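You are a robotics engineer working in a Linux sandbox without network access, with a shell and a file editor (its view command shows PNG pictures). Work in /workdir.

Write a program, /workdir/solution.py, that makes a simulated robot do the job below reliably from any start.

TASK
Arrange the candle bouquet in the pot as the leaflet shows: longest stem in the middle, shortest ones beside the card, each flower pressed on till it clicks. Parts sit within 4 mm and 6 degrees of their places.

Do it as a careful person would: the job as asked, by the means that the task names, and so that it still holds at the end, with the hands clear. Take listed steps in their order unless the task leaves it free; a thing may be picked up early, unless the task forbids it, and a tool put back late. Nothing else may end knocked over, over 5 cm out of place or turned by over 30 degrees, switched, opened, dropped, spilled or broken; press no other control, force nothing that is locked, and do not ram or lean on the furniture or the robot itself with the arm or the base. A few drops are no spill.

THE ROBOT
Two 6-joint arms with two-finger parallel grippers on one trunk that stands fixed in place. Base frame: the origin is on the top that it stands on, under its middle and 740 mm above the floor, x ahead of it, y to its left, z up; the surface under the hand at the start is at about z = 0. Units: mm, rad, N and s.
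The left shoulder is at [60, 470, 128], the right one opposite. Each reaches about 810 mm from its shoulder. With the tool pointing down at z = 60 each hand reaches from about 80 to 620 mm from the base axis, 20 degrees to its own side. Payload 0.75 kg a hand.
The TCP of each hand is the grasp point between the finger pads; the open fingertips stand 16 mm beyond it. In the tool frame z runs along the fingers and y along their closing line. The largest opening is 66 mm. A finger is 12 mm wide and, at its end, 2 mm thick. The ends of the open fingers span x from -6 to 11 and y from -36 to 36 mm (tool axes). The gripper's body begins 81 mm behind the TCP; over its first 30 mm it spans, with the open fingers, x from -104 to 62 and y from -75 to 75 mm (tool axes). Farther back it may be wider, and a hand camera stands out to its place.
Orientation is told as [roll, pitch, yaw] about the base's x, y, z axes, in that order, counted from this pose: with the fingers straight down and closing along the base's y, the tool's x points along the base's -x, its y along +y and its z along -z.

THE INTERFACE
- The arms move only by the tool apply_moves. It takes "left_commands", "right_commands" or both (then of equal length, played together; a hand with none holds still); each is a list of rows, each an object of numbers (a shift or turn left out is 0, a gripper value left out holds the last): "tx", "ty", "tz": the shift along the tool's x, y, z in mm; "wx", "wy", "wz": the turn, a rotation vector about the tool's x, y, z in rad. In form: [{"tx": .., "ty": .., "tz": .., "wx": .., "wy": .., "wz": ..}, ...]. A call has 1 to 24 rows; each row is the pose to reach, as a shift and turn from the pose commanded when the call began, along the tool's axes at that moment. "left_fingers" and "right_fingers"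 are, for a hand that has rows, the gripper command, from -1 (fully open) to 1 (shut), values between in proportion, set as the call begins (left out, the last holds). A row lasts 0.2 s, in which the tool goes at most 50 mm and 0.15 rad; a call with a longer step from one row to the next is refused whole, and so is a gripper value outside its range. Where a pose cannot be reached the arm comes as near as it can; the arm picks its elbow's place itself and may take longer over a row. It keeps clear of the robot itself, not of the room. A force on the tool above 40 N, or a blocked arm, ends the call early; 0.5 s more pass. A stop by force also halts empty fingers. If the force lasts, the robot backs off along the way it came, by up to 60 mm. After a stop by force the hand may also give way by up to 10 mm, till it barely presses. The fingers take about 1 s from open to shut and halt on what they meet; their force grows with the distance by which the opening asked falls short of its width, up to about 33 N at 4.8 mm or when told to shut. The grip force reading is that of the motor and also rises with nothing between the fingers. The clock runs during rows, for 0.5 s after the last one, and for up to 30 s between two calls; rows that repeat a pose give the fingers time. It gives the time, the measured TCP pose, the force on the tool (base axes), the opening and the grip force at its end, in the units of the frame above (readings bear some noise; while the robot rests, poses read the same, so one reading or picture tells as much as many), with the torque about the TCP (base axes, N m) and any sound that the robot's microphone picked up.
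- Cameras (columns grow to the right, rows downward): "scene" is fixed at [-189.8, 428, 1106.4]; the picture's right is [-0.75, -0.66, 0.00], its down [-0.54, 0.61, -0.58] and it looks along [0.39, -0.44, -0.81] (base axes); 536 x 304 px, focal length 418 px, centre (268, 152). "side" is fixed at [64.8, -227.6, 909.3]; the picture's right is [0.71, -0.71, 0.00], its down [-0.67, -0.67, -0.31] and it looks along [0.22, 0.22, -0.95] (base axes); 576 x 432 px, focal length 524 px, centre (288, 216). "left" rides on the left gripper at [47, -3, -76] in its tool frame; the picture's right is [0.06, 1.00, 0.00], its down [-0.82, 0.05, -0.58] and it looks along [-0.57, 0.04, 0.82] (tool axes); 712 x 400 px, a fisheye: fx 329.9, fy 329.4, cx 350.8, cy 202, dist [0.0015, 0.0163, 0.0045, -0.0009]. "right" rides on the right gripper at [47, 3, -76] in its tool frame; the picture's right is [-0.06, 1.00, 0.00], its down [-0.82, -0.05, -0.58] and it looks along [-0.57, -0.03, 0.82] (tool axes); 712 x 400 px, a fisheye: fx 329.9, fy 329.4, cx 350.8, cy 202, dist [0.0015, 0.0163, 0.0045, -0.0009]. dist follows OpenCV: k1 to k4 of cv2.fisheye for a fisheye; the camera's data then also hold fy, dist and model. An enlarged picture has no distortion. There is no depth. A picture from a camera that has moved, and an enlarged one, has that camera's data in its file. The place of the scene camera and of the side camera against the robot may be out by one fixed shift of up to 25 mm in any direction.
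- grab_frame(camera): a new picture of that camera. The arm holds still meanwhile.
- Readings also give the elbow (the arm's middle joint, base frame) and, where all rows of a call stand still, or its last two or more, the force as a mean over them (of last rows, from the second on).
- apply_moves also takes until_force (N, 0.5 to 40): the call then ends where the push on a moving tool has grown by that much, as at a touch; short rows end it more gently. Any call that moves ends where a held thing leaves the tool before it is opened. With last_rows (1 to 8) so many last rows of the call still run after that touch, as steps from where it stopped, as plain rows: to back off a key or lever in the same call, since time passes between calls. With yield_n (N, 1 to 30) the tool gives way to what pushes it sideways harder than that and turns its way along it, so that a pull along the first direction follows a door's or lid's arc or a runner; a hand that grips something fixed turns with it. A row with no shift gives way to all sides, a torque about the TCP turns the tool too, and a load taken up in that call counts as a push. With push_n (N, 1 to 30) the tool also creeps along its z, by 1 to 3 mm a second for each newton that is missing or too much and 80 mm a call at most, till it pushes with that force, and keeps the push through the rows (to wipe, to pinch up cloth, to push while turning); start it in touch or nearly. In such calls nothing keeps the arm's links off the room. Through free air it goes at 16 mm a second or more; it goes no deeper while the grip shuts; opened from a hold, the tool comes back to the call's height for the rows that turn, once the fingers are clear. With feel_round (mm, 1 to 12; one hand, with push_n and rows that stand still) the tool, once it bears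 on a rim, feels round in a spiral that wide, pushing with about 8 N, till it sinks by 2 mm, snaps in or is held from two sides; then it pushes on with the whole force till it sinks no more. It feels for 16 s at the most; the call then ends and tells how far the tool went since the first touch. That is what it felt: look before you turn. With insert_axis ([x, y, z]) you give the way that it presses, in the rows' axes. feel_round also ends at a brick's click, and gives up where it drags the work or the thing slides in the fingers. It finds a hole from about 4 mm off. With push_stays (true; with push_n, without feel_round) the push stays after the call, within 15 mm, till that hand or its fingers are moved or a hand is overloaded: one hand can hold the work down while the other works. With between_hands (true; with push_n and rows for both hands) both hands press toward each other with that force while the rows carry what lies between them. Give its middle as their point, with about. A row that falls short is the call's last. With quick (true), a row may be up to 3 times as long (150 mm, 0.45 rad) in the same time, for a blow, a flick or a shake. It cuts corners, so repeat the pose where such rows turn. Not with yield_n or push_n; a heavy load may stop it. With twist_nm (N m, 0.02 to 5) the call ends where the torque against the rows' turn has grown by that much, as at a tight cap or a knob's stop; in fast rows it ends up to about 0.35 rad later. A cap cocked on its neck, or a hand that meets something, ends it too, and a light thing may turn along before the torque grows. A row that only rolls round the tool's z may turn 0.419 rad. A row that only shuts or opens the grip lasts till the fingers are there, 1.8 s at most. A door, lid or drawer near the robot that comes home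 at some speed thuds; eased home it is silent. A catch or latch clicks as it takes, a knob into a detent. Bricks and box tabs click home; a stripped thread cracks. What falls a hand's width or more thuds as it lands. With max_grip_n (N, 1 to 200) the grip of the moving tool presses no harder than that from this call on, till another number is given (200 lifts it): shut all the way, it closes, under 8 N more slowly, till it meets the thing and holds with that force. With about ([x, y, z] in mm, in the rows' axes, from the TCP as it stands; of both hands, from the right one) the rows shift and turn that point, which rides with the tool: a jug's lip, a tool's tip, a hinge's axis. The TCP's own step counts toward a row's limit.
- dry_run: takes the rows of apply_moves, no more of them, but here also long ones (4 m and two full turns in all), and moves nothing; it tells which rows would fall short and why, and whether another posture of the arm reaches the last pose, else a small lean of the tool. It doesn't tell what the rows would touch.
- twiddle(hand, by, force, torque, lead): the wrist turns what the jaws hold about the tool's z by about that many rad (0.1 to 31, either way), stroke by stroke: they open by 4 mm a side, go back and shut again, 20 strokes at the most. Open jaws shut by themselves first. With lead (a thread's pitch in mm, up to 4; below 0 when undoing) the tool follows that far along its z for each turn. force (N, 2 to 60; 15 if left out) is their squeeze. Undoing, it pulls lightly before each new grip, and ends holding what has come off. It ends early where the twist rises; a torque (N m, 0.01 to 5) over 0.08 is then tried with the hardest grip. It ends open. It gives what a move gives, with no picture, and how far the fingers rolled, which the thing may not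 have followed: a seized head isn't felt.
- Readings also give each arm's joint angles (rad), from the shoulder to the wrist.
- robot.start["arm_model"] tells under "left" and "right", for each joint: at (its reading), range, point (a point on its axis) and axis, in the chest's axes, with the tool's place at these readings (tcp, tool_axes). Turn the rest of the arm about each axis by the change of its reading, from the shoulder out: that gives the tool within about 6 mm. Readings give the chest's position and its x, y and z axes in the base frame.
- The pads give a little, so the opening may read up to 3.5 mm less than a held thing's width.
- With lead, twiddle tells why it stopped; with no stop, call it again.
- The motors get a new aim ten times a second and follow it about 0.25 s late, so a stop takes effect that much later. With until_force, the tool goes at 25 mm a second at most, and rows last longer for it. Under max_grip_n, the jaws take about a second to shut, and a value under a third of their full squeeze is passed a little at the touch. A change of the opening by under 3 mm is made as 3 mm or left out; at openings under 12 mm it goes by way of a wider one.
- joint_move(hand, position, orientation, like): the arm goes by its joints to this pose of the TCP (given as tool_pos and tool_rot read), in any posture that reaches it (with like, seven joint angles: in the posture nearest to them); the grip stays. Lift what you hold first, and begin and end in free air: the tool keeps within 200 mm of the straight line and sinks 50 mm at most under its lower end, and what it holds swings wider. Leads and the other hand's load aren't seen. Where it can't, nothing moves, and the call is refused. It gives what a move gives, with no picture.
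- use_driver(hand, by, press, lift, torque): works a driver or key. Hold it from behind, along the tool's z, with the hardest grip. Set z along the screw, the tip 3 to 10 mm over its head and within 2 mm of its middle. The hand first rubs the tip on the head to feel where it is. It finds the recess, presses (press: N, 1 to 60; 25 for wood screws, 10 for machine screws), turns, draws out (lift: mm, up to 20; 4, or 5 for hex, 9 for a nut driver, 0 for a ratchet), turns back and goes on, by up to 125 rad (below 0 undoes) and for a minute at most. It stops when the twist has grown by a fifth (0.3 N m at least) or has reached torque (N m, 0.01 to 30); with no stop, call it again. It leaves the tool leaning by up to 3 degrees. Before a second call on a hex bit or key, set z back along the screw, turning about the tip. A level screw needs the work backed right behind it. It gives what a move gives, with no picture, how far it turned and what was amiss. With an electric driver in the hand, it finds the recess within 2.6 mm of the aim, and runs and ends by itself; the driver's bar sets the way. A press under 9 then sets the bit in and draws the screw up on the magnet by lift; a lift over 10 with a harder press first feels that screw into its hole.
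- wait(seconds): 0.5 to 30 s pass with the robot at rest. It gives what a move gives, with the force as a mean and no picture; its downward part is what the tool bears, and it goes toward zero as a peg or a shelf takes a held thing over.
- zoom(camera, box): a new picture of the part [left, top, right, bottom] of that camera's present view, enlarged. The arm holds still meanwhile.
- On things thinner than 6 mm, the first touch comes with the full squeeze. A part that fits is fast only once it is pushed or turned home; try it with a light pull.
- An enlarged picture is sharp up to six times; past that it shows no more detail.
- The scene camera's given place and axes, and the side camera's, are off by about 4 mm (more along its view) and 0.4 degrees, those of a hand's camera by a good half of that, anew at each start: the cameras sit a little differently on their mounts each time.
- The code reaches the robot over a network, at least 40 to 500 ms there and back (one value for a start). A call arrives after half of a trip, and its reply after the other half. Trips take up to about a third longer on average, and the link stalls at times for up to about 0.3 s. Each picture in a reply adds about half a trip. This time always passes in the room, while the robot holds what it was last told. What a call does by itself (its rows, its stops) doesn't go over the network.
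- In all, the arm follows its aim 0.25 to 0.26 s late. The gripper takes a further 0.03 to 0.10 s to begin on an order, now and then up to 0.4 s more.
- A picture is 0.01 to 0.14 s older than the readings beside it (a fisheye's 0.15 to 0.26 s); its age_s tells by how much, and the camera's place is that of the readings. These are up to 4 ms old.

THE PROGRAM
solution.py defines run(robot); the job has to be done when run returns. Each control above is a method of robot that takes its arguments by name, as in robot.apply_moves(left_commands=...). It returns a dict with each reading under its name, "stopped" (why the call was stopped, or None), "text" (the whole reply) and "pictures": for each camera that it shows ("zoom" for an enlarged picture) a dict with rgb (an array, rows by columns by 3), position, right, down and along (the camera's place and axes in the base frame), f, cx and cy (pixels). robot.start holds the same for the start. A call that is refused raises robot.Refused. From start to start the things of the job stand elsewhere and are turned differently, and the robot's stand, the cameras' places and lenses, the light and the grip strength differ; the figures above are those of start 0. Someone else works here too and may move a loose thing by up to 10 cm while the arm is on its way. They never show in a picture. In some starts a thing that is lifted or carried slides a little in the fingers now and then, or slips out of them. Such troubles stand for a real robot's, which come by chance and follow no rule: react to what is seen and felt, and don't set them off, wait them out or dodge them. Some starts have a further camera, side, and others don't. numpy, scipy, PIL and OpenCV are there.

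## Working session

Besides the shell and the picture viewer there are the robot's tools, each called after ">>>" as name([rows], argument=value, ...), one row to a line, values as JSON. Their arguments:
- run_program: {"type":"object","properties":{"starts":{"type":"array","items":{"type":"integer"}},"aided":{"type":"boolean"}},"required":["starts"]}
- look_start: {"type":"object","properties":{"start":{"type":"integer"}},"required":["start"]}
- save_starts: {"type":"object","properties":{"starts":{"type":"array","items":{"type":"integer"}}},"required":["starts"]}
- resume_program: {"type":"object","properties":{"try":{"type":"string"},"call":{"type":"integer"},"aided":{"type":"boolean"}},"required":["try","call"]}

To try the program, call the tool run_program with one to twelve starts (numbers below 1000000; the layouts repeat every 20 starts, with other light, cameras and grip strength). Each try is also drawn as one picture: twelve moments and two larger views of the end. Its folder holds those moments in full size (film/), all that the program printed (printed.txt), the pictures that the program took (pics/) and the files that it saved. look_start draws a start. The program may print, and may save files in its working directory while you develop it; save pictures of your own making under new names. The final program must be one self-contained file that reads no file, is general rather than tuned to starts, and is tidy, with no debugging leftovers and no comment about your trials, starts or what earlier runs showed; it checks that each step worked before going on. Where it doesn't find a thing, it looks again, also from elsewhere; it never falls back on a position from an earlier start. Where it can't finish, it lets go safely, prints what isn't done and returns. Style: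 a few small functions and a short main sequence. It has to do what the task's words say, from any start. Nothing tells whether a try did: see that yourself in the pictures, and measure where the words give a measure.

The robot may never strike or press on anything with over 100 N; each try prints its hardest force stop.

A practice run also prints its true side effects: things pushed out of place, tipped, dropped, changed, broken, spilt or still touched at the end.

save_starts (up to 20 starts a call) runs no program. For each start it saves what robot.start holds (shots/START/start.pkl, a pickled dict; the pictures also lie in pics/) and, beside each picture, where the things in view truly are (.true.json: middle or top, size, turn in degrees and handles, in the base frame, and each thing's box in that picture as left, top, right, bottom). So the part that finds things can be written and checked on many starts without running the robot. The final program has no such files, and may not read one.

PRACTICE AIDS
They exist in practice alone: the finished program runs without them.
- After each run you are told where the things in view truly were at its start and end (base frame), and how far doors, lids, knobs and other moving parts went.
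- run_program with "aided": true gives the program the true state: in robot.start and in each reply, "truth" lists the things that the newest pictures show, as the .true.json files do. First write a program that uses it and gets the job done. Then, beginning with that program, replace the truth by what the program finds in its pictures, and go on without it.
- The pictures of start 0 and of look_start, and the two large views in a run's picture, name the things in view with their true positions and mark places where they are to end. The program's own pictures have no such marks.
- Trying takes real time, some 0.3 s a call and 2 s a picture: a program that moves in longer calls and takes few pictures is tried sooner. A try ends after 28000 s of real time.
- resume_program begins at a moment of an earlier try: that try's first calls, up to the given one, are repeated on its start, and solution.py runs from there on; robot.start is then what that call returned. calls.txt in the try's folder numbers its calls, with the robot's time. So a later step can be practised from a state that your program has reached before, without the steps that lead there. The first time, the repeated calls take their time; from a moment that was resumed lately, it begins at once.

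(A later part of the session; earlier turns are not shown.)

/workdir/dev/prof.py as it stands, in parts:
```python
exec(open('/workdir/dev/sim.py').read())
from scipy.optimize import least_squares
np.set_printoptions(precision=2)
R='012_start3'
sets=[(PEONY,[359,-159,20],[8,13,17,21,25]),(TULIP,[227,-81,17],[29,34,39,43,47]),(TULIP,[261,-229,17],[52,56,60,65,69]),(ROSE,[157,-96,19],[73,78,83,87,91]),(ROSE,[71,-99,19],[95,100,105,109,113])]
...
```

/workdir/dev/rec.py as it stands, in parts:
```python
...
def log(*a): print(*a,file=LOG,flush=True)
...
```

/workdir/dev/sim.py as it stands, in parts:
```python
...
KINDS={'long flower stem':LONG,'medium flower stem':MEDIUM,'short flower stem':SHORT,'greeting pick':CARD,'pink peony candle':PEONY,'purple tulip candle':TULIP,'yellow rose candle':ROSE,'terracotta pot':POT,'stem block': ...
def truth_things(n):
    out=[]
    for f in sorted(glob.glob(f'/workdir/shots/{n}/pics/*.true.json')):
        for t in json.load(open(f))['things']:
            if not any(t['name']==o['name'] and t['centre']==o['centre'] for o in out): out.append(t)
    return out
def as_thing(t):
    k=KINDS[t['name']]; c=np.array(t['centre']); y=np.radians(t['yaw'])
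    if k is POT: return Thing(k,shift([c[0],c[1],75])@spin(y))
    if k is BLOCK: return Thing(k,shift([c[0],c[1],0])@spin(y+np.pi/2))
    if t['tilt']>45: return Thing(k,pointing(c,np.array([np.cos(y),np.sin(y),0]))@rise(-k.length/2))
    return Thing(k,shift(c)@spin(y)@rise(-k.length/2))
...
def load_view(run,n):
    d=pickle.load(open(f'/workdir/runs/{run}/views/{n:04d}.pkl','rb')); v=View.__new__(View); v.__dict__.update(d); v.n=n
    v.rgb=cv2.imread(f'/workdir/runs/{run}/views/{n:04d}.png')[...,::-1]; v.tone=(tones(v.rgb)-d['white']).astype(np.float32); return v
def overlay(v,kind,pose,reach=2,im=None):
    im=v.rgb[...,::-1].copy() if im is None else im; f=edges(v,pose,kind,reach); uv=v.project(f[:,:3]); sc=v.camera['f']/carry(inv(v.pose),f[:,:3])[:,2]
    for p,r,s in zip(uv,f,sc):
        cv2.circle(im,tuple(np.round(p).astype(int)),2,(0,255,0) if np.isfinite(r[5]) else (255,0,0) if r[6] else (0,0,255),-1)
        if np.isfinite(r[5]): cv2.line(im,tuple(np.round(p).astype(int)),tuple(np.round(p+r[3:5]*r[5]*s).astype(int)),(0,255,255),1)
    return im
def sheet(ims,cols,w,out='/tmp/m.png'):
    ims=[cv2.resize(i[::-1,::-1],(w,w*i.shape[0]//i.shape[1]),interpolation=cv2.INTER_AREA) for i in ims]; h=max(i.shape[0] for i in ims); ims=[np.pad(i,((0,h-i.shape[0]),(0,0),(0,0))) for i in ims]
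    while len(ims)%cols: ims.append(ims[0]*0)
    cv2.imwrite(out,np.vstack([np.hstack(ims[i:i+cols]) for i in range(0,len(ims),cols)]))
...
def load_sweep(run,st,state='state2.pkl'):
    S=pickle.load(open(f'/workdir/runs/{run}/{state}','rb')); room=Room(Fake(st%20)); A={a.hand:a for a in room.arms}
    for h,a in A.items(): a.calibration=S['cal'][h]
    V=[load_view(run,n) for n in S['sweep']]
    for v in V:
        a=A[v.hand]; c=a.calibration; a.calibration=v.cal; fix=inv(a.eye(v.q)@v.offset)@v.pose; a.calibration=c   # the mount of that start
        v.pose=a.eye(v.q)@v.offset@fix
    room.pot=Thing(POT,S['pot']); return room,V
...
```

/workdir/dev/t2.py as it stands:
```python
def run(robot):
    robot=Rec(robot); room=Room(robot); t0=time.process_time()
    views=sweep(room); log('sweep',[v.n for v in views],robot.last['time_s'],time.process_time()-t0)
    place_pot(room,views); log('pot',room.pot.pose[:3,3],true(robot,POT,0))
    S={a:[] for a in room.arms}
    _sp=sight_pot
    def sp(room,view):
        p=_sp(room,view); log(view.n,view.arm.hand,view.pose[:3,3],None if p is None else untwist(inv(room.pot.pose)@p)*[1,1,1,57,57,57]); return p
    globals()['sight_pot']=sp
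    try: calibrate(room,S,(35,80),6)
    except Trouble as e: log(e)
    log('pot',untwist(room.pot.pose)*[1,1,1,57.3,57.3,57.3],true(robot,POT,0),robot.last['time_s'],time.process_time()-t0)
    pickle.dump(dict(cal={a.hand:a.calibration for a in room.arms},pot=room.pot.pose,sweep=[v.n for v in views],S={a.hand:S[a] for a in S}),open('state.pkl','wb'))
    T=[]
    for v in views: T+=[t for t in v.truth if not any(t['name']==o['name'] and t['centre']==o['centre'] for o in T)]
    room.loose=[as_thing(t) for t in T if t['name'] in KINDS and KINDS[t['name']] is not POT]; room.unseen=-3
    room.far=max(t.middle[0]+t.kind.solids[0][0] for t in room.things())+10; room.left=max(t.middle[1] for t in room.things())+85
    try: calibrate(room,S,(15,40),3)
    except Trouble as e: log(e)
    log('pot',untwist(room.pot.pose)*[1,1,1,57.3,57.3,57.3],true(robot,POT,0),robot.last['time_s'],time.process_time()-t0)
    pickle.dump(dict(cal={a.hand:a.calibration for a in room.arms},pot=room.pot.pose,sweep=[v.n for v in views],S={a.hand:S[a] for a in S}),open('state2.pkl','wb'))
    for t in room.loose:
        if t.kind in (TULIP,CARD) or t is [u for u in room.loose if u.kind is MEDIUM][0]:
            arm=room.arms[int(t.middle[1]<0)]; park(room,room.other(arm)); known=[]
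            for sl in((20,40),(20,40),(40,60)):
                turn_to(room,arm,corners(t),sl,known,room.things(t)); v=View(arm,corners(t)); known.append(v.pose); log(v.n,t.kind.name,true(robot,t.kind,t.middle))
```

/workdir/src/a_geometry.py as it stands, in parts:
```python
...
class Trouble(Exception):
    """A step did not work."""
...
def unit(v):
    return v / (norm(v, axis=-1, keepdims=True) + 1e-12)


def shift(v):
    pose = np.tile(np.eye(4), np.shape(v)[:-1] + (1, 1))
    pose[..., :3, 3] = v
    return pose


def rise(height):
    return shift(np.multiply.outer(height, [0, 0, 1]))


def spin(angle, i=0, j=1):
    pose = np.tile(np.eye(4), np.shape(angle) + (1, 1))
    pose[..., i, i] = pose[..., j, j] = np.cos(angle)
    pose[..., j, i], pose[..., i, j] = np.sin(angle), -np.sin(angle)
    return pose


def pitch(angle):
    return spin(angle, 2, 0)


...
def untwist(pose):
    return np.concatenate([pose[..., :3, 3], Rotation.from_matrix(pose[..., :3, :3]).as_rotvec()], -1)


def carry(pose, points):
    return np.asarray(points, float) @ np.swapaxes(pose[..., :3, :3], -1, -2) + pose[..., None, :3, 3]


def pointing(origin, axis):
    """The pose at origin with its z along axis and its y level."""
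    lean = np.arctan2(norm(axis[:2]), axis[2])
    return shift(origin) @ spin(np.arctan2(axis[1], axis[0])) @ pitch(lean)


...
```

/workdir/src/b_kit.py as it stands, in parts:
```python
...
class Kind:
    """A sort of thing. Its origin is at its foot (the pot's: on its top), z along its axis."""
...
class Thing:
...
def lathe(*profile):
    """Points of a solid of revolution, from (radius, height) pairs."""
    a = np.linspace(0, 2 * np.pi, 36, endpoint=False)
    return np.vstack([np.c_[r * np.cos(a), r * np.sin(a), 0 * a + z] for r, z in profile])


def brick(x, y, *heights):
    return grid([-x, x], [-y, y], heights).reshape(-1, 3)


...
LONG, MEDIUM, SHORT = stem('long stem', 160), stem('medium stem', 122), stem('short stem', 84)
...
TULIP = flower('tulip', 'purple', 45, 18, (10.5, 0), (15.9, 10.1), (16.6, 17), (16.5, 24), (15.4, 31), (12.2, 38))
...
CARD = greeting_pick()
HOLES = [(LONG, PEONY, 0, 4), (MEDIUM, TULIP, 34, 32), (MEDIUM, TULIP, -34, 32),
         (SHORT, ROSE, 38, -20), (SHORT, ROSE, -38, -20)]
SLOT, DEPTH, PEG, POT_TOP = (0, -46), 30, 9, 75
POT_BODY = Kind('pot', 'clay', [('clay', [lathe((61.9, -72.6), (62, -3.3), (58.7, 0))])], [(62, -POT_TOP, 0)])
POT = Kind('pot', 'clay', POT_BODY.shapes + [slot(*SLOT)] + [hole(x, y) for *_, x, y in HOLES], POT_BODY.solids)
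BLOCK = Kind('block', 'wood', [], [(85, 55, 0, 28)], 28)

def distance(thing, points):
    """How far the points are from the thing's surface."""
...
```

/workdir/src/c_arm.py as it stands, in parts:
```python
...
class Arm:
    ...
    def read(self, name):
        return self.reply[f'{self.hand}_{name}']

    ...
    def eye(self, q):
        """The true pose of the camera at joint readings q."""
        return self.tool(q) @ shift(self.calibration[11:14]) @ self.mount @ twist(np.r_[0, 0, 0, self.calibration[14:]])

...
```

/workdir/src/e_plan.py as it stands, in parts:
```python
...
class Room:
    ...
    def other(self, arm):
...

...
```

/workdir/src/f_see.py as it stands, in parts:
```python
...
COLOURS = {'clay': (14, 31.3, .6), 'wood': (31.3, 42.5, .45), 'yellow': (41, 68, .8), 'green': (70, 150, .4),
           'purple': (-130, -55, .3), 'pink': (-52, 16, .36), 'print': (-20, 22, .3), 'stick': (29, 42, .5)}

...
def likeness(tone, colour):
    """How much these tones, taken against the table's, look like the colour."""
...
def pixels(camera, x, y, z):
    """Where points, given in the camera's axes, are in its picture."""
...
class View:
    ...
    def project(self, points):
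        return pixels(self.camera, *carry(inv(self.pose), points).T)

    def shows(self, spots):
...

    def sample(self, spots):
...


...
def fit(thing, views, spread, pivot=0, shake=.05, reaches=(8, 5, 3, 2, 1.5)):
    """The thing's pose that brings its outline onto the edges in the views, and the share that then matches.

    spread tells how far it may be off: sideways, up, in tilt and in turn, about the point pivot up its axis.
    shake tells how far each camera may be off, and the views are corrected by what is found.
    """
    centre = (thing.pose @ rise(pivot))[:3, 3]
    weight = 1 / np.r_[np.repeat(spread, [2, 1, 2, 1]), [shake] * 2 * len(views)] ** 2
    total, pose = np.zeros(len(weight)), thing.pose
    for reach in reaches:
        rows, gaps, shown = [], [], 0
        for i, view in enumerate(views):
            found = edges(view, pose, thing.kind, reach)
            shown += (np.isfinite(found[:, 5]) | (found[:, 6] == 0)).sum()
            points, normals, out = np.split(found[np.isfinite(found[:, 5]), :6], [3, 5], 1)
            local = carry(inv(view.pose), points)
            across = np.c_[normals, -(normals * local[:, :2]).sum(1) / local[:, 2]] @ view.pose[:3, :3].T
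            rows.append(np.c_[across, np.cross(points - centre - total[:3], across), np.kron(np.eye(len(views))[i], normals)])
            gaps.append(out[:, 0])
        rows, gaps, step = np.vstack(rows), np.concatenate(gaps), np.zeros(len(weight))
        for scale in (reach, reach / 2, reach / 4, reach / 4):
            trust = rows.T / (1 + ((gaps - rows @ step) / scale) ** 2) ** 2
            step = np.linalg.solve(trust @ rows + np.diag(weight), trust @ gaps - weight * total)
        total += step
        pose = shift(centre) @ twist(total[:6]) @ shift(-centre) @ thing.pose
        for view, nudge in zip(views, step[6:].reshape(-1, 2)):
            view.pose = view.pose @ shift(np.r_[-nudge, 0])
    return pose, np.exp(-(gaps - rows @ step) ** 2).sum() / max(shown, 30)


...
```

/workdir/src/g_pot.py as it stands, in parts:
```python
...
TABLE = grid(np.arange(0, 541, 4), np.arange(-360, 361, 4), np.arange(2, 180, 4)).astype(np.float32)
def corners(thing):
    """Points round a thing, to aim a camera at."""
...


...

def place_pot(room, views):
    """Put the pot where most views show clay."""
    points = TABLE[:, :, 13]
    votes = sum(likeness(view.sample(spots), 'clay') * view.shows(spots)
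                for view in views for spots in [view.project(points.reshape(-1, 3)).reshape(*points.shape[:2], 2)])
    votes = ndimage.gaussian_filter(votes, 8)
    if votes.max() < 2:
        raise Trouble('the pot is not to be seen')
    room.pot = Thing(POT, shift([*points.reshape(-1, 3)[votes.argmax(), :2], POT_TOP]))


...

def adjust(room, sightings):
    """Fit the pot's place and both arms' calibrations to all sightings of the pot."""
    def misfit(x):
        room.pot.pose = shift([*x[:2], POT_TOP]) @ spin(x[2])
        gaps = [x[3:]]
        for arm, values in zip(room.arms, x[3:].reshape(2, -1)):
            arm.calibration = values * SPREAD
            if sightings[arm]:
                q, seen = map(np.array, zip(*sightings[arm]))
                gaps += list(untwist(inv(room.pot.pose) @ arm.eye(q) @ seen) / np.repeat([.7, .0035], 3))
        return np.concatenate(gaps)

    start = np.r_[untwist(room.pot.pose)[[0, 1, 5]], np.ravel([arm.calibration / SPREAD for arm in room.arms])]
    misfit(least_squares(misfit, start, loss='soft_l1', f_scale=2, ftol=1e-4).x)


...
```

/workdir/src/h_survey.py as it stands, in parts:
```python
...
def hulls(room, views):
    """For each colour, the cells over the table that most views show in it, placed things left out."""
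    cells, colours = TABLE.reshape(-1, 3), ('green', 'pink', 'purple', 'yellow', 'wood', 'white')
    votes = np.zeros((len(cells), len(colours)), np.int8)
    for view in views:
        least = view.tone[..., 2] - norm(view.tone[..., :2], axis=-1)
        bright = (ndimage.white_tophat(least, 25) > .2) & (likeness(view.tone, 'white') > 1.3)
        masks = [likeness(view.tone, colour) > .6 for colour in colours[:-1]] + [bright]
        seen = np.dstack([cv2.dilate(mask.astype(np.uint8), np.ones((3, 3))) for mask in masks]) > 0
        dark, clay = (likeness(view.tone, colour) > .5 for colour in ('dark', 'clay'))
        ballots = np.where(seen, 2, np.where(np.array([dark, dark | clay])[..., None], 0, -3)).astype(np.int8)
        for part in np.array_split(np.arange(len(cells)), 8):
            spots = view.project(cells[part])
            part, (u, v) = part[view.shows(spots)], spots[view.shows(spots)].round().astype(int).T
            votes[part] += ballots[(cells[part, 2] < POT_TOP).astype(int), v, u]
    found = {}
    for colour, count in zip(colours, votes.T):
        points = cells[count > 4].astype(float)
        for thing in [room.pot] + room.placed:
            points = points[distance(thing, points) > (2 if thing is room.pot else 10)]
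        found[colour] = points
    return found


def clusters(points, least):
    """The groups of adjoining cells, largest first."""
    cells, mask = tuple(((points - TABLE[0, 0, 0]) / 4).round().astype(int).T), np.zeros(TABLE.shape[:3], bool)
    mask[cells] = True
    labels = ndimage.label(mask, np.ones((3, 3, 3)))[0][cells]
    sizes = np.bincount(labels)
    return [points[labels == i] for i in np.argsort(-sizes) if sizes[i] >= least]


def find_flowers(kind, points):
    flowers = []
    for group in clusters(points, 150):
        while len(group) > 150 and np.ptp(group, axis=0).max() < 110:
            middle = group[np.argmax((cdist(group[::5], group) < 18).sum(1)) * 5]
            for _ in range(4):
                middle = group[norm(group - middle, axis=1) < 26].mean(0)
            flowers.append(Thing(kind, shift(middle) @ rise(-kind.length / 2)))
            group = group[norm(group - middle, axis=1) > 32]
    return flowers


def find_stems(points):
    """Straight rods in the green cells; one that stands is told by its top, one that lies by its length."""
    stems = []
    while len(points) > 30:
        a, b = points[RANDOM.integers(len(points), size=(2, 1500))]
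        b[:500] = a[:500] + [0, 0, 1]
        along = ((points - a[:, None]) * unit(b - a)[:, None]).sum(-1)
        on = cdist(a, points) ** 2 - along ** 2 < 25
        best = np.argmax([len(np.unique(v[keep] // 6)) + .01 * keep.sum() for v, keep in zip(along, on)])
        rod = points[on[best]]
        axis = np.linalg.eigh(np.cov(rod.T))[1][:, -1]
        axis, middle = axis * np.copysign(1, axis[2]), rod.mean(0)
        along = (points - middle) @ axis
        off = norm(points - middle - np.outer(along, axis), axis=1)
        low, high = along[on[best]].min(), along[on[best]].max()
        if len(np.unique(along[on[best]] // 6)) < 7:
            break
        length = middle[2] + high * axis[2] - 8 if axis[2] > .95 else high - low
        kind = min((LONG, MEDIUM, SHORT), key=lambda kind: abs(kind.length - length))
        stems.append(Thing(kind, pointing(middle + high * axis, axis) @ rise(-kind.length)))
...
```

View /tmp/m.png

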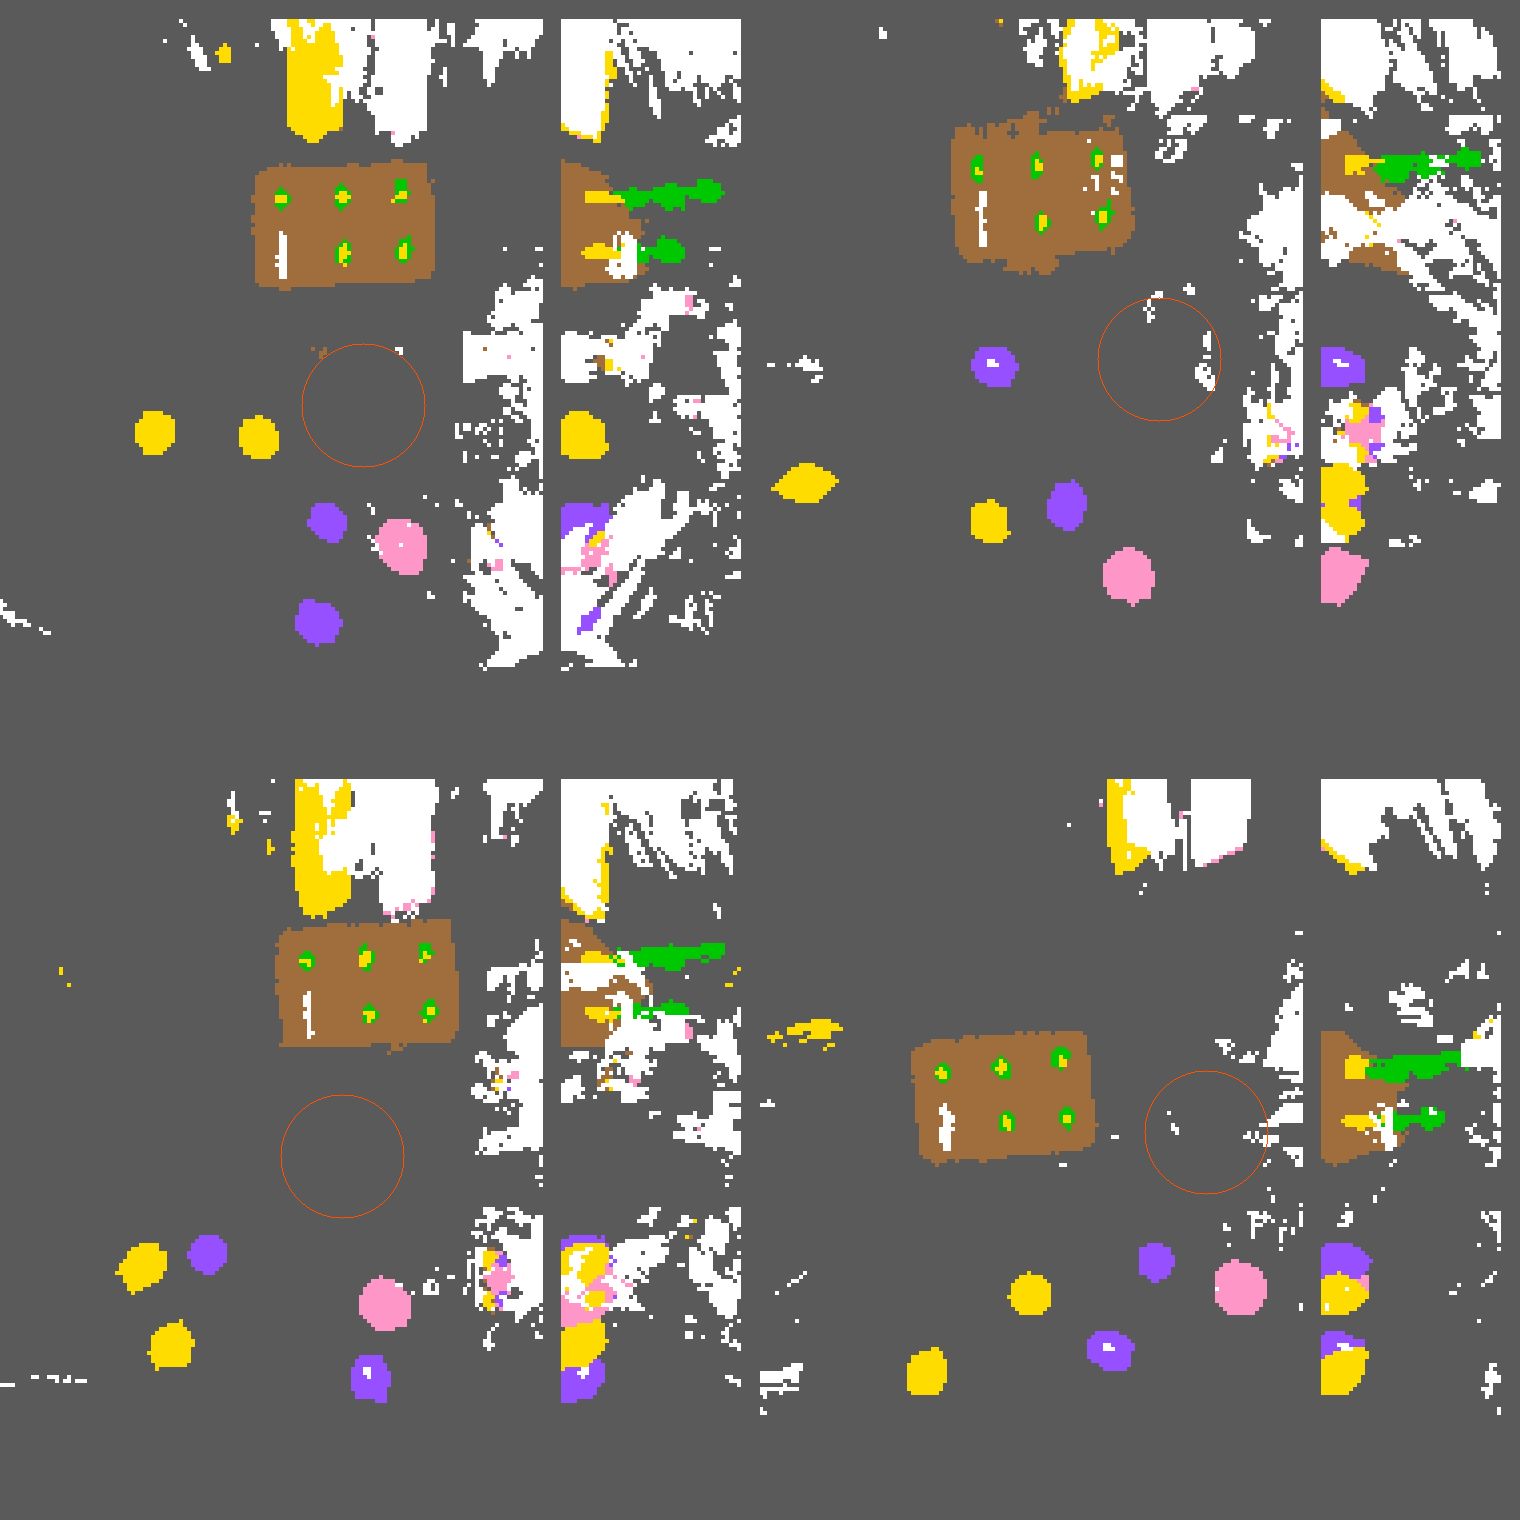

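```bash
cd /workdir && python3 - <<'E'
s=open('src/h_survey.py').read()
a=s.index("def clusters(")
s=s[:a]+'''def clusters(points, least):
    """The groups of cells that nearly adjoin."""
    cells, mask = tuple(((points - TABLE[0, 0, 0]) / 4).round().astype(int).T), np.zeros(TABLE.shape[:3], bool)
    mask[cells] = True
    labels = ndimage.label(ndimage.binary_dilation(mask), np.ones((3, 3, 3)))[0][cells]
    return [points[labels == label] for label in np.flatnonzero(np.bincount(labels) >= least)]


def blobs(group):
    """The middles of the round heaps in a group of cells."""
    while len(group) > 150:
        middle = group[np.argmax((cdist(group[::9], group) < 18).sum(1)) * 9]
        for _ in range(4):
            middle = group[norm(group - middle, axis=1) < 26].mean(0)
        yield middle
        group = group[norm(group - middle, axis=1) > 32]


def attitudes(kind, middle, count):
    """A flower standing there, or lying in any of count directions."""
    leans = [np.eye(4)] + [spin(2 * np.pi * i / count) @ pitch(np.pi / 2) for i in range(count)]
    return [Thing(kind, shift(middle) @ lean @ rise(-kind.length * .44)) for lean in leans]


def guesses(colour, group):
    """For each thing that may have given these cells, the poses that it may have."""
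    middle, size = group.mean(0), np.ptp(group, axis=0)
    axis, level = (np.linalg.eigh(np.cov(group.T[:n]))[1][:, -1] for n in (3, 2))
    heading = spin(np.arctan2(level[1], level[0]))
    if colour == 'wood':
        return [[Thing(BLOCK, shift([*middle[:2], 0]) @ heading)]] * (len(group) > 3000)
    if colour == 'white':
        leans = [spin(angle, 1, 2) @ rise(-53) for angle in (0, 1.57, -1.57)]
        return [[Thing(CARD, shift(middle) @ heading @ lean) for lean in leans]] * int(28 < norm(size) < 90)
    if colour == 'green':
        along, top = (group - middle) @ axis, group[:, 2].max()
        standing = size[2] > .6 * norm(size[:2])
        kind = min((LONG, MEDIUM, SHORT), key=lambda kind: abs(kind.length - (top - 2 if standing else np.ptp(along))))
        ends = [(middle + along.max() * axis, axis), (middle + along.min() * axis, -axis)]
        ends += [([*middle[:2], kind.length + 6], np.array([0, 0, 1]))] * int(standing)
        return [[Thing(kind, pointing(*end) @ rise(-kind.length)) for end in ends]]
    kind = next(kind for kind in KIT if kind.colour == colour)
    return [attitudes(kind, middle, 5) for middle in blobs(group)] if size.max() < 110 else []


def best_fit(things, views, *spread, **options):
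    """The best of some guesses, fitted to the views, and its match."""
    poses, results = [view.pose for view in views], []
    for thing in things:
        pose, match = fit(thing, views, *spread, **options)
        results.append((Thing(thing.kind, pose), match))
        for view, pose in zip(views, poses):
            view.pose = pose
    return max(results, key=lambda result: result[1])


def find_parts(room, views):
    """Note the loose things; return the kinds that are missing."""
    found = [best_fit(things, views, [5, 4, .15, .15], things[0].kind.length / 2, shake=1, reaches=(12, 8, 6, 5))
             for colour, points in hulls(room, views).items() for group in clusters(points, 15)
             for things in guesses(colour, group)]
    missing, room.loose = list(KIT), []
    for thing in room.placed + [arm.load for arm in room.arms if arm.load]:
        missing.remove(thing.kind)
    for thing, match in sorted(found, key=lambda result: -result[1]):
        if match > .25 and thing.kind in missing and all(norm(thing.middle - other.middle) > 20 for other in room.loose):
            missing.remove(thing.kind)
            room.loose.append(thing)
    room.found=found
    return missing


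'''
open('src/h_survey.py','w').write(s)
s=open('src/b_kit.py').read()
s=s.replace("BLOCK = Kind('block', 'wood', [], [(85, 55, 0, 28)], 28)","BLOCK = Kind('block', 'wood', [('wood', [brick(85, 55, 0, 26)])], [(85, 55, 0, 28)], 28)\nKIT = [BLOCK, CARD] + [kind for row in HOLES for kind in row[:2]]")
open('src/b_kit.py','w').write(s)
s=open('src/f_see.py').read()
s=s.replace("np.exp(-(gaps - rows @ step) ** 2).sum()","np.exp(-(1.5 * (gaps - rows @ step) / reach) ** 2).sum()")
open('src/f_see.py','w').write(s)
s=open('src/g_pot.py').read()
a=s.index("def place_pot"); b=s.index("def adjust")
s=s[:a]+'''def fit_body(pose, view):
    return fit(Thing(POT_BODY, pose), [view], [30, 30, .05, .001], -30, reaches=(60, 40, 25, 15, 8, 5))


def move_pot(room, pose):
    for thing in room.placed:
        thing.pose = pose @ inv(room.pot.pose) @ thing.pose
    room.pot = room.pot or Thing(POT, pose)
    room.pot.pose = pose


def find_pot(room, views):
    """The pot stands where most views show clay, turned so that its holes fall on dark spots."""
    points = TABLE[:, :, 13]
    votes = sum(likeness(view.sample(spots), 'clay') * view.shows(spots)
                for view in views for spots in [view.project(points)])
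    votes = ndimage.gaussian_filter(votes, 8)
    pose, darkness = shift([*points.reshape(-1, 3)[votes.argmax(), :2], POT_TOP]), 0
    turns = spin(np.radians(np.arange(0, 360, 2)))
    for view in views:
        seen, match = fit_body(pose, view)
        light = view.sample(view.project(carry(seen @ turns, [[x, y, -1] for *_, x, y in HOLES + [SLOT]])))[..., 2]
        darkness = darkness + (np.median(light) - light).clip(0, .6).sum(1) * (match > .4)
    pose = pose @ turns[ndimage.gaussian_filter1d(darkness, 1.5, mode='wrap').argmax()]
    pot, match = best_fit([Thing(POT, pose)], views, [9, .01, 1e-4, .05], shake=2, reaches=(25, 12, 8, 6, 5))
    room.dbg=darkness,match
    if not darkness.any():
        raise Trouble('the pot is not to be seen')
    move_pot(room, pot.pose)


'''+s[b:]
open('src/g_pot.py','w').write(s)
s=open('src/f_see.py').read()
s=s.replace("        return pixels(self.camera, *carry(inv(self.pose), points).T)","        return pixels(self.camera, *np.moveaxis(carry(inv(self.pose), points), -1, 0))")
open('src/f_see.py','w').write(s)
exec(open('dev/sim.py').read())
for st in (0,4,7,11,15,18):
    room,V=load_sweep(f'014_start{st}',st,'state.pkl'); room.pot=None; t0=time.time(); find_pot(room,V); d=ndimage.gaussian_filter1d(room.dbg[0],1.5,mode='wrap'); k=d.argmax(); d=np.roll(d,-k)
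    print(st,untwist(room.pot.pose)*[1,1,1,57.3,57.3,57.3],[(t['centre'],t['yaw']) for t in truth_things(st) if 'pot' in t['name']],d[0].round(1),d[8:-8].max().round(1),np.median(d).round(1),room.dbg[1].round(2),round(time.time()-t0,1))
for st in (0,4,7,15):
    room,V=load_sweep(f'014_start{st}',st); t0=time.time(); print(st,[k.name for k in find_parts(room,V)],round(time.time()-t0,1))
    T=[as_thing(t) for t in truth_things(st) if t['name'] in KINDS]; off=room.pot.middle-[t for t in T if t.kind is POT][0].middle
    out=[]
    for f,m in room.found:
        t=min((t for t in T if t.kind is f.kind),key=lambda t:norm(t.middle-f.middle)); e=norm(f.middle-t.middle-off)
        if f in room.loose or m>.15: out.append(f"{'*' if f in room.loose else ''}{f.kind.name[:5]} {m:.2f} e{e:.0f} a{np.degrees(np.arccos(min(1,f.pose[:3,2]@t.pose[:3,2]))):.0f}")
    print('  ',' | '.join(out))
E
```

```text
0 [376.2 -35.5  75.   -0.   -0.  -87.7] [([368.0, -29.0, 38.0], -88.0)] 21.1 11.0 6.2 0.63 0.3
4 [390.9  25.   75.    0.    0.   -3.4] [([393.0, 26.0, 38.0], -2.0)] 25.0 10.9 5.2 0.57 0.3
7 [346.8   3.3  75.    0.    0.  -88.6] [([345.0, -12.0, 38.0], -87.0)] 21.3 10.3 6.1 0.72 0.3
11 [299.7  70.9  75.   -0.    0.   74.8] [([307.0, 71.0, 38.0], 75.0)] 22.2 10.2 5.7 0.63 0.3
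15 [448.5  22.3  75.    0.    0.   98.5] [([448.0, 10.0, 38.0], 97.0)] 23.3 11.3 7.5 0.64 0.3
18 [382.   23.   75.    0.    0.   -2.5] [([389.0, 21.0, 38.0], -2.0)] 19.9 10.4 6.0 0.57 0.3
0 [] 4.4
   *short 0.42 e3 a2 | *short 0.46 e3 a5 | *mediu 0.48 e3 a2 | *mediu 0.60 e3 a1 | *long  0.61 e3 a3 | *peony 0.83 e2 a4 | *tulip 0.93 e2 a176 | *tulip 0.86 e2 a1 | *rose 0.74 e3 a5 | *rose 0.77 e2 a3 | *block 0.74 e1 a0 | *greet 0.37 e1 a3 | greet 0.16 e426 a95
4 [] 5.2
   *short 0.41 e13 a24 | *mediu 0.39 e6 a6 | *short 0.43 e61 a165 | *long  0.46 e3 a2 | *mediu 0.46 e3 a3 | *peony 0.56 e3 a4 | peony 0.21 e498 a98 | peony 0.39 e218 a84 | *tulip 0.77 e3 a174 | *tulip 0.78 e4 a179 | *rose 0.65 e3 a101 | *rose 0.73 e5 a2 | rose 0.30 e466 a14 | rose 0.28 e457 a92 | *block 0.70 e3 a2 | greet 0.19 e240 a13 | *greet 0.30 e4 a7 | greet 0.20 e296 a93
7 [] 5.0
   *short 0.51 e5 a5 | *mediu 0.52 e6 a2 | *short 0.48 e3 a2 | *mediu 0.60 e5 a1 | *long  0.64 e4 a3 | *peony 0.89 e3 a4 | peony 0.34 e131 a92 | *tulip 0.88 e2 a2 | *tulip 0.92 e3 a172 | *rose 0.81 e3 a5 | *rose 0.81 e3 a3 | *block 0.75 e4 a1 | *greet 0.36 e3 a2 | greet 0.24 e321 a5 | greet 0.19 e319 a15 | greet 0.19 e263 a85
15 [] 4.7
   *short 0.48 e4 a1 | *mediu 0.56 e3 a3 | *short 0.46 e5 a7 | *long  0.66 e3 a2 | *mediu 0.63 e3 a0 | peony 0.21 e453 a97 | *peony 0.72 e1 a4 | *tulip 0.92 e1 a177 | *tulip 0.91 e0 a2 | *rose 0.85 e3 a2 | *rose 0.93 e2 a3 | rose 0.25 e475 a85 | rose 0.20 e458 a114 | *block 0.77 e2 a1 | greet 0.16 e342 a90 | *greet 0.36 e3 a3
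```

```bash
cd /workdir && python3 - <<'E'
s=open('src/h_survey.py').read()
s=s.replace("[5, 4, .15, .15]","[5, 4, .04, .1]")
s=s.replace('''    for thing, match in sorted(found, key=lambda result: -result[1]):
        if match > .25 and thing.kind in missing and all(norm(thing.middle - other.middle) > 20 for other in room.loose):
''','''    for thing, match in sorted(found, key=lambda result: -result[1] - (result[0].kind is BLOCK)):
        points = corners(thing)
        rests = min(points[:, 2].min(), *(distance(other, points).min() for other in room.things())) < 14
        alone = all(norm(thing.middle - other.middle) > 20 for other in room.loose if other.kind is not BLOCK)
        if match > .22 and thing.kind in missing and rests and alone:
''')
s=s.replace("colours = TABLE.reshape(-1, 3), ('green',","colours = TABLE.reshape(-1, 3), ('leaf',")
s=s.replace("if colour == 'green':\n        along","if colour == 'leaf':\n        along")
open('src/h_survey.py','w').write(s)
s=open('src/f_see.py').read()
s=s.replace("'stick': (29, 42, .5)}","'stick': (29, 42, .5),\n           'leaf': (58, 150, .25)}")
open('src/f_see.py','w').write(s)
E
cat > dev/ts.py <<'E'
exec(open('/workdir/dev/sim.py').read())
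def report(room,st):
    T=[as_thing(t) for t in truth_things(st%20) if t['name'] in KINDS]; off=room.pot.middle-[t for t in T if t.kind is POT][0].middle
    out=[]
    for f,m in room.found:
        t=min((t for t in T if t.kind is f.kind),key=lambda t:norm(t.middle-f.middle)); e=norm(f.middle-t.middle-off)
        if f in room.loose or m>.2: out.append(f"{'*' if f in room.loose else ''}{f.kind.name[:5]} {m:.2f} e{e:.0f} "+(f"a{np.degrees(np.arccos(min(1,f.pose[:3,2]@t.pose[:3,2]))):.0f}" if e<30 else f"{f.middle.round()}"))
    print('  ',' | '.join(out))
E
python3 - <<'E'
exec(open('dev/ts.py').read())
for st in (0,4,7,15):
    room,V=load_sweep(f'014_start{st}',st); t0=time.time(); print(st,[k.name for k in find_parts(room,V)],round(time.time()-t0,1)); report(room,st)
    print([(len(g),np.ptp(g,axis=0)) for g in clusters(hulls(room,V)['leaf'],15)])
E
```

```text
0 [] 4.4
   *short 0.41 e4 a1 | *short 0.47 e3 a5 | *mediu 0.49 e3 a2 | *long  0.60 e3 a3 | *mediu 0.60 e3 a1 | *peony 0.84 e2 a2 | *tulip 0.93 e8 a6 | *tulip 0.86 e2 a0 | *rose 0.77 e2 a1 | *rose 0.75 e2 a1 | *block 0.74 e1 a0 | *greet 0.36 e1 a2
[(123, array([16., 20., 56.])), (137, array([20., 24., 64.])), (167, array([16., 28., 92.])), (242, array([ 16.,  28., 128.])), (218, array([16., 24., 96.]))]
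4 [] 4.9
   *short 0.37 e4 a2 | *mediu 0.39 e7 a5 | *short 0.37 e4 a1 | short 0.29 e155 [298. 335.  17.] | *long  0.46 e3 a2 | *mediu 0.46 e4 a2 | *peony 0.58 e3 a1 | peony 0.37 e214 [531. -56.  45.] | *tulip 0.77 e3 a177 | *tulip 0.78 e4 a179 | *rose 0.66 e3 a1 | *rose 0.73 e5 a0 | rose 0.33 e466 [338. 311.  15.] | rose 0.28 e452 [325. 299.  20.] | *block 0.70 e3 a2 | *greet 0.30 e4 a5
[(133, array([12., 40., 52.])), (163, array([16., 28., 84.])), (95, array([12., 24., 36.])), (46, array([ 8., 52., 20.])), (166, array([ 16.,  20., 120.])), (150, array([16., 28., 76.]))]
7 [] 4.5
   *short 0.51 e4 a5 | *short 0.47 e3 a1 | *mediu 0.52 e6 a2 | *long  0.63 e4 a3 | *mediu 0.61 e5 a1 | *peony 0.88 e3 a1 | peony 0.31 e131 [ 511. -139.   44.] | *tulip 0.88 e2 a2 | *tulip 0.91 e4 a4 | *rose 0.83 e3 a1 | *rose 0.81 e3 a1 | *block 0.75 e4 a1 | *greet 0.36 e3 a2 | greet 0.23 e320 [ 470. -130.  144.]
[(113, array([12., 20., 56.])), (125, array([20., 24., 60.])), (167, array([12., 24., 88.])), (249, array([ 16.,  24., 132.])), (172, array([16., 20., 96.]))]
15 [] 4.9
   *short 0.47 e4 a1 | *mediu 0.56 e3 a3 | *short 0.48 e5 a5 | *long  0.67 e3 a2 | *mediu 0.63 e3 a0 | *peony 0.67 e1 a92 | *tulip 0.92 e1 a176 | *tulip 0.91 e0 a1 | *rose 0.85 e3 a1 | *rose 0.92 e2 a1 | rose 0.24 e476 [366. 311.  11.] | *block 0.77 e2 a1 | *greet 0.36 e3 a2
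[(122, array([16., 20., 60.])), (188, array([16., 24., 96.])), (119, array([16., 20., 56.])), (249, array([ 24.,  24., 140.])), (159, array([16., 24., 96.]))]
```

```bash
cd /workdir && python3 - <<'E'
exec(open('dev/sim.py').read())
print(sorted((round(t['centre'][0]-96),round(t['centre'][1])) for n in range(20) for t in truth_things(n) if t['name']=='leaflet'))
ims=[]
groups=[]
for run in ['012_start3']+[f'014_start{s}' for s in (0,4,7,11,15)]:
    G={}
    for l in open(f'runs/{run}/log.txt'):
        w=l.split()
        if len(w)>1 and w[1]=='tulip' and ', 90, ' in l: G.setdefault(l[l.index('(['):],[]).append(int(w[0]))
    groups+=[(run,eval(k),v) for k,v in G.items()]
for run,t,ns in groups:
    V=[load_view(run,n) for n in ns]
    g,m=best_fit(attitudes(TULIP,np.array(t[0]),8),V,[5,4,.2,.01],20,shake=1)
    a=np.degrees(np.arctan2(g.pose[1,2],g.pose[0,2])); d=(a-t[1]+180)%360-180
    if abs(d)<90: g.pose=g.pose@rise(38)@pitch(np.pi)
    s=f'{run} m{m:.2f} dyaw {d:.0f} '
    for v in V:
        face=g.pose[:3,2]@unit(v.pose[:3,3]-g.middle)
        if abs(face)>.3:
            z=38 if face>0 else 0
            ring=v.sample(v.project(carry(g.pose,lathe(*[(r,z) for r in np.arange(5,9,.5)])))[None])[0]
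            mid=v.sample(v.project(carry(g.pose,lathe(*[(r,z) for r in np.arange(.3,2,.5)])))[None])[0]
            s+=f'| {face:.2f} sd {ring[:,2].std():.2f} iqr {np.subtract(*np.percentile(ring[:,2],[80,20])):.2f} mid {np.median(mid[:,2])-np.median(ring[:,2]):.2f} '
            if len(ims)<18: ims.append(overlay(v,TULIP,g.pose))
    print(s)
sheet(ims,6,300)
E
```

```text
[(470, -77), (483, 39), (490, 32), (491, 100), (492, -14), (499, -26), (506, -126), (527, 85), (545, 13), (548, 20), (548, 43)]
012_start3 m0.60 dyaw 12 | 0.55 sd 0.42 iqr 0.73 mid 0.13 | -0.72 sd 0.19 iqr 0.12 mid -0.83 | -0.39 sd 0.12 iqr 0.10 mid -0.14 
012_start3 m0.50 dyaw -160 | 0.65 sd 0.29 iqr 0.54 mid -0.06 | 0.76 sd 0.37 iqr 0.61 mid 0.06 | 0.38 sd 0.15 iqr 0.19 mid -0.22 | -0.71 sd 0.32 iqr 0.44 mid 0.07 | 0.31 sd 0.24 iqr 0.22 mid -0.03 
014_start0 m0.51 dyaw -159 | 0.89 sd 0.28 iqr 0.49 mid 0.05 | -0.33 sd 0.20 iqr 0.43 mid -0.00 
014_start4 m0.59 dyaw 24 | -0.37 sd 0.06 iqr 0.05 mid -0.01 | -0.88 sd 0.07 iqr 0.10 mid 0.04 | -0.64 sd 0.07 iqr 0.12 mid 0.01 
014_start4 m0.64 dyaw -172 | -0.39 sd 0.18 iqr 0.35 mid 0.15 | 0.81 sd 0.36 iqr 0.63 mid -0.20 
014_start7 m0.70 dyaw -171 | 0.80 sd 0.34 iqr 0.53 mid -0.07 | -0.62 sd 0.10 iqr 0.09 mid 0.00 
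014_start11 m0.55 dyaw -160 | 0.64 sd 0.35 iqr 0.63 mid -0.87 | -0.66 sd 0.15 iqr 0.31 mid 0.10 
014_start15 m0.51 dyaw -163 | 0.44 sd 0.16 iqr 0.19 mid -0.11 | -0.65 sd 0.21 iqr 0.26 mid 0.07 | 0.48 sd 0.52 iqr 1.05 mid 0.26 
```

View /tmp/m.png

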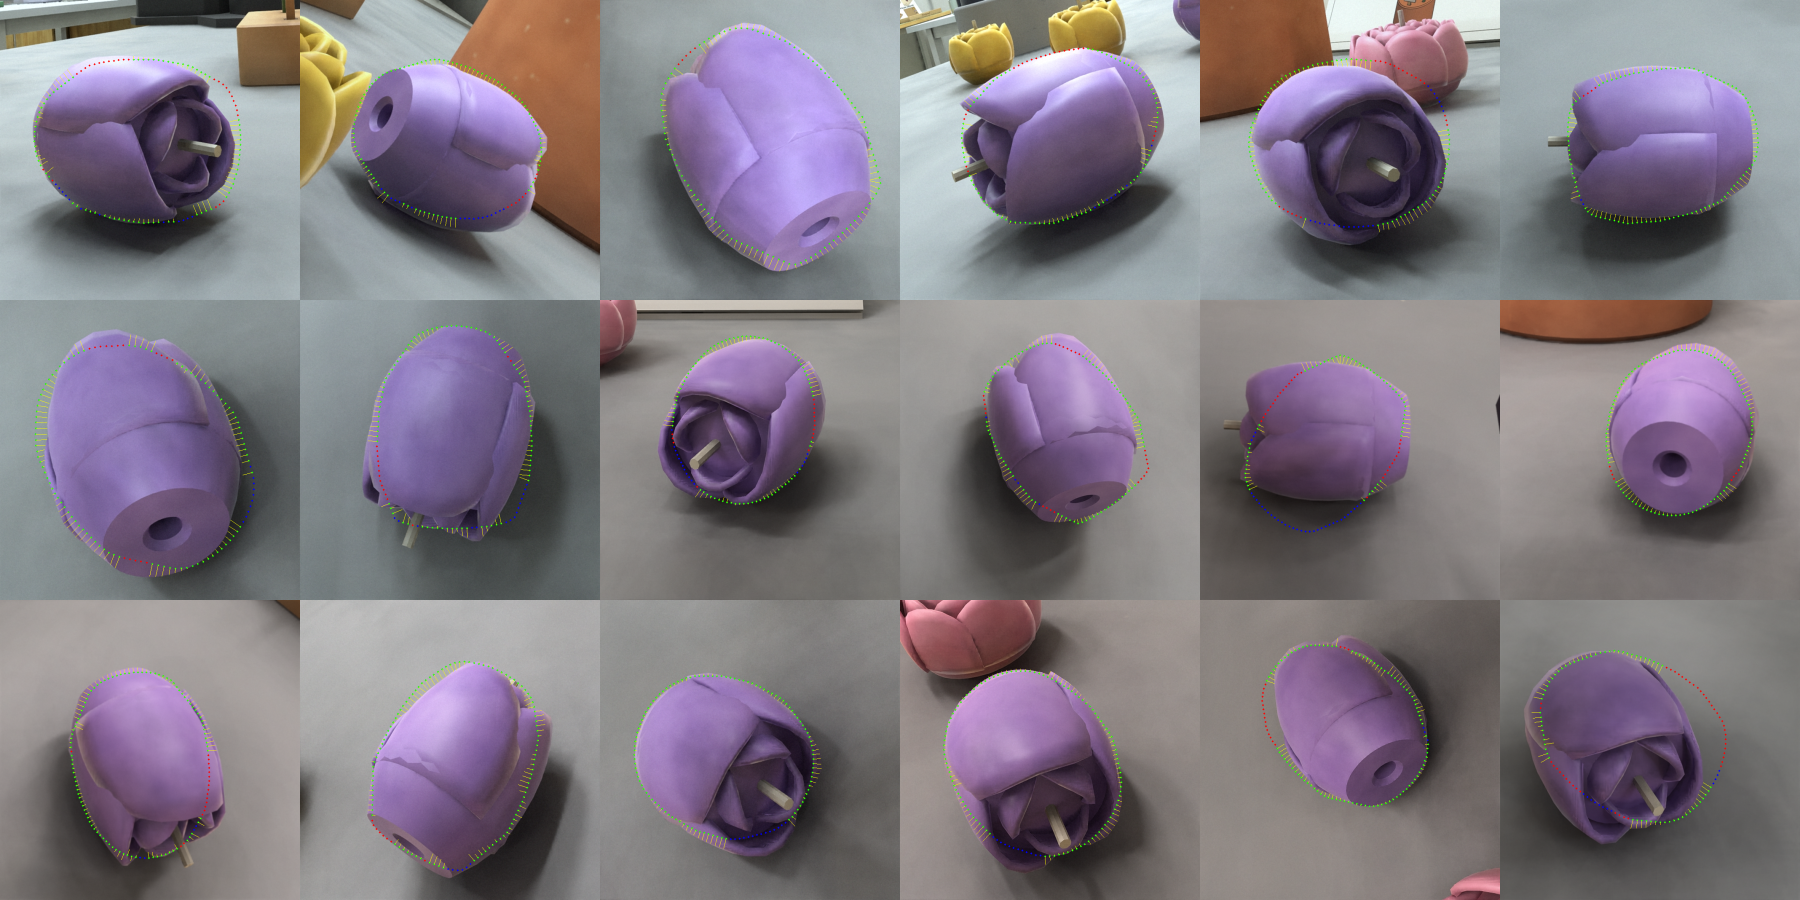

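```bash
cd /workdir && cat > dev/tul.py <<'E'
exec(open('/workdir/dev/sim.py').read())
groups=[]
for run in ['012_start3']+[f'014_start{s}' for s in (0,4,7,11,15)]:
    G={}
    for l in open(f'/workdir/runs/{run}/log.txt'):
        w=l.split()
        if len(w)>1 and w[1]=='tulip' and ', 90, ' in l: G.setdefault(l[l.index('(['):],[]).append(int(w[0]))
    groups+=[(run,eval(k),v) for k,v in G.items()]
E
python3 - <<'E'
exec(open('dev/tul.py').read())
ims=[]
for run,t,ns in groups:
    V=[load_view(run,n) for n in ns]
    R=[best_fit([Thing(TULIP,shift(t[0])@spin(np.radians(t[1]+o))@pitch(np.pi/2)@rise(-20))],V,[5,4,.2,.4],20,shake=1,reaches=(8,5,4,3,2,2,1.5)) for o in (15,195)]
    s=f'{run} '+' '.join(f'm{m:.2f} d{(np.degrees(np.arctan2(g.pose[1,2],g.pose[0,2]))-t[1]+180)%360-180:.0f} el{np.degrees(np.arcsin(g.pose[2,2])):.0f}' for g,m in R)
    g=R[1][0]
    for v in V:
        face=g.pose[:3,2]@unit(v.pose[:3,3]-g.middle)
        if abs(face)>.3:
            z=38 if face>0 else 0
            fit(g,[v],[.01,.01,1e-4,1e-4],shake=2)
            ring=v.sample(v.project(carry(g.pose,lathe(*[(r,z) for r in np.arange(5,9,.5)])))[None])[0]
            s+=f'| {face:.2f} iqr {np.subtract(*np.percentile(ring[:,2],[80,20])):.2f} '
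            if len(ims)<18: ims.append(overlay(v,TULIP,g.pose))
    print(s)
sheet(ims,6,300)
E
```

```text
012_start3 m0.67 d-3 el-1 m0.76 d-180 el0| 0.70 iqr 0.59 | -0.58 iqr 0.06 | -0.51 iqr 0.06 
012_start3 m0.68 d1 el1 m0.77 d180 el2| 0.34 iqr 0.60 | 0.92 iqr 0.41 | -0.68 iqr 0.08 
014_start0 m0.69 d-3 el2 m0.74 d179 el0| 0.80 iqr 0.59 | -0.49 iqr 0.16 
014_start4 m0.75 d2 el-1 m0.81 d179 el1| -0.87 iqr 0.09 | 0.33 iqr 0.50 
014_start4 m0.65 d-1 el-4 m0.67 d-179 el-2| -0.39 iqr 0.43 | 0.75 iqr 0.54 | -0.32 iqr 0.40 
014_start7 m0.67 d6 el-3 m0.75 d179 el0| 0.75 iqr 0.62 | -0.63 iqr 0.12 
014_start11 m0.63 d6 el3 m0.65 d-178 el-5| 0.69 iqr 0.58 | -0.66 iqr 0.09 
014_start15 m0.72 d2 el-6 m0.75 d-179 el3| -0.68 iqr 0.07 | 0.59 iqr 0.72 
```

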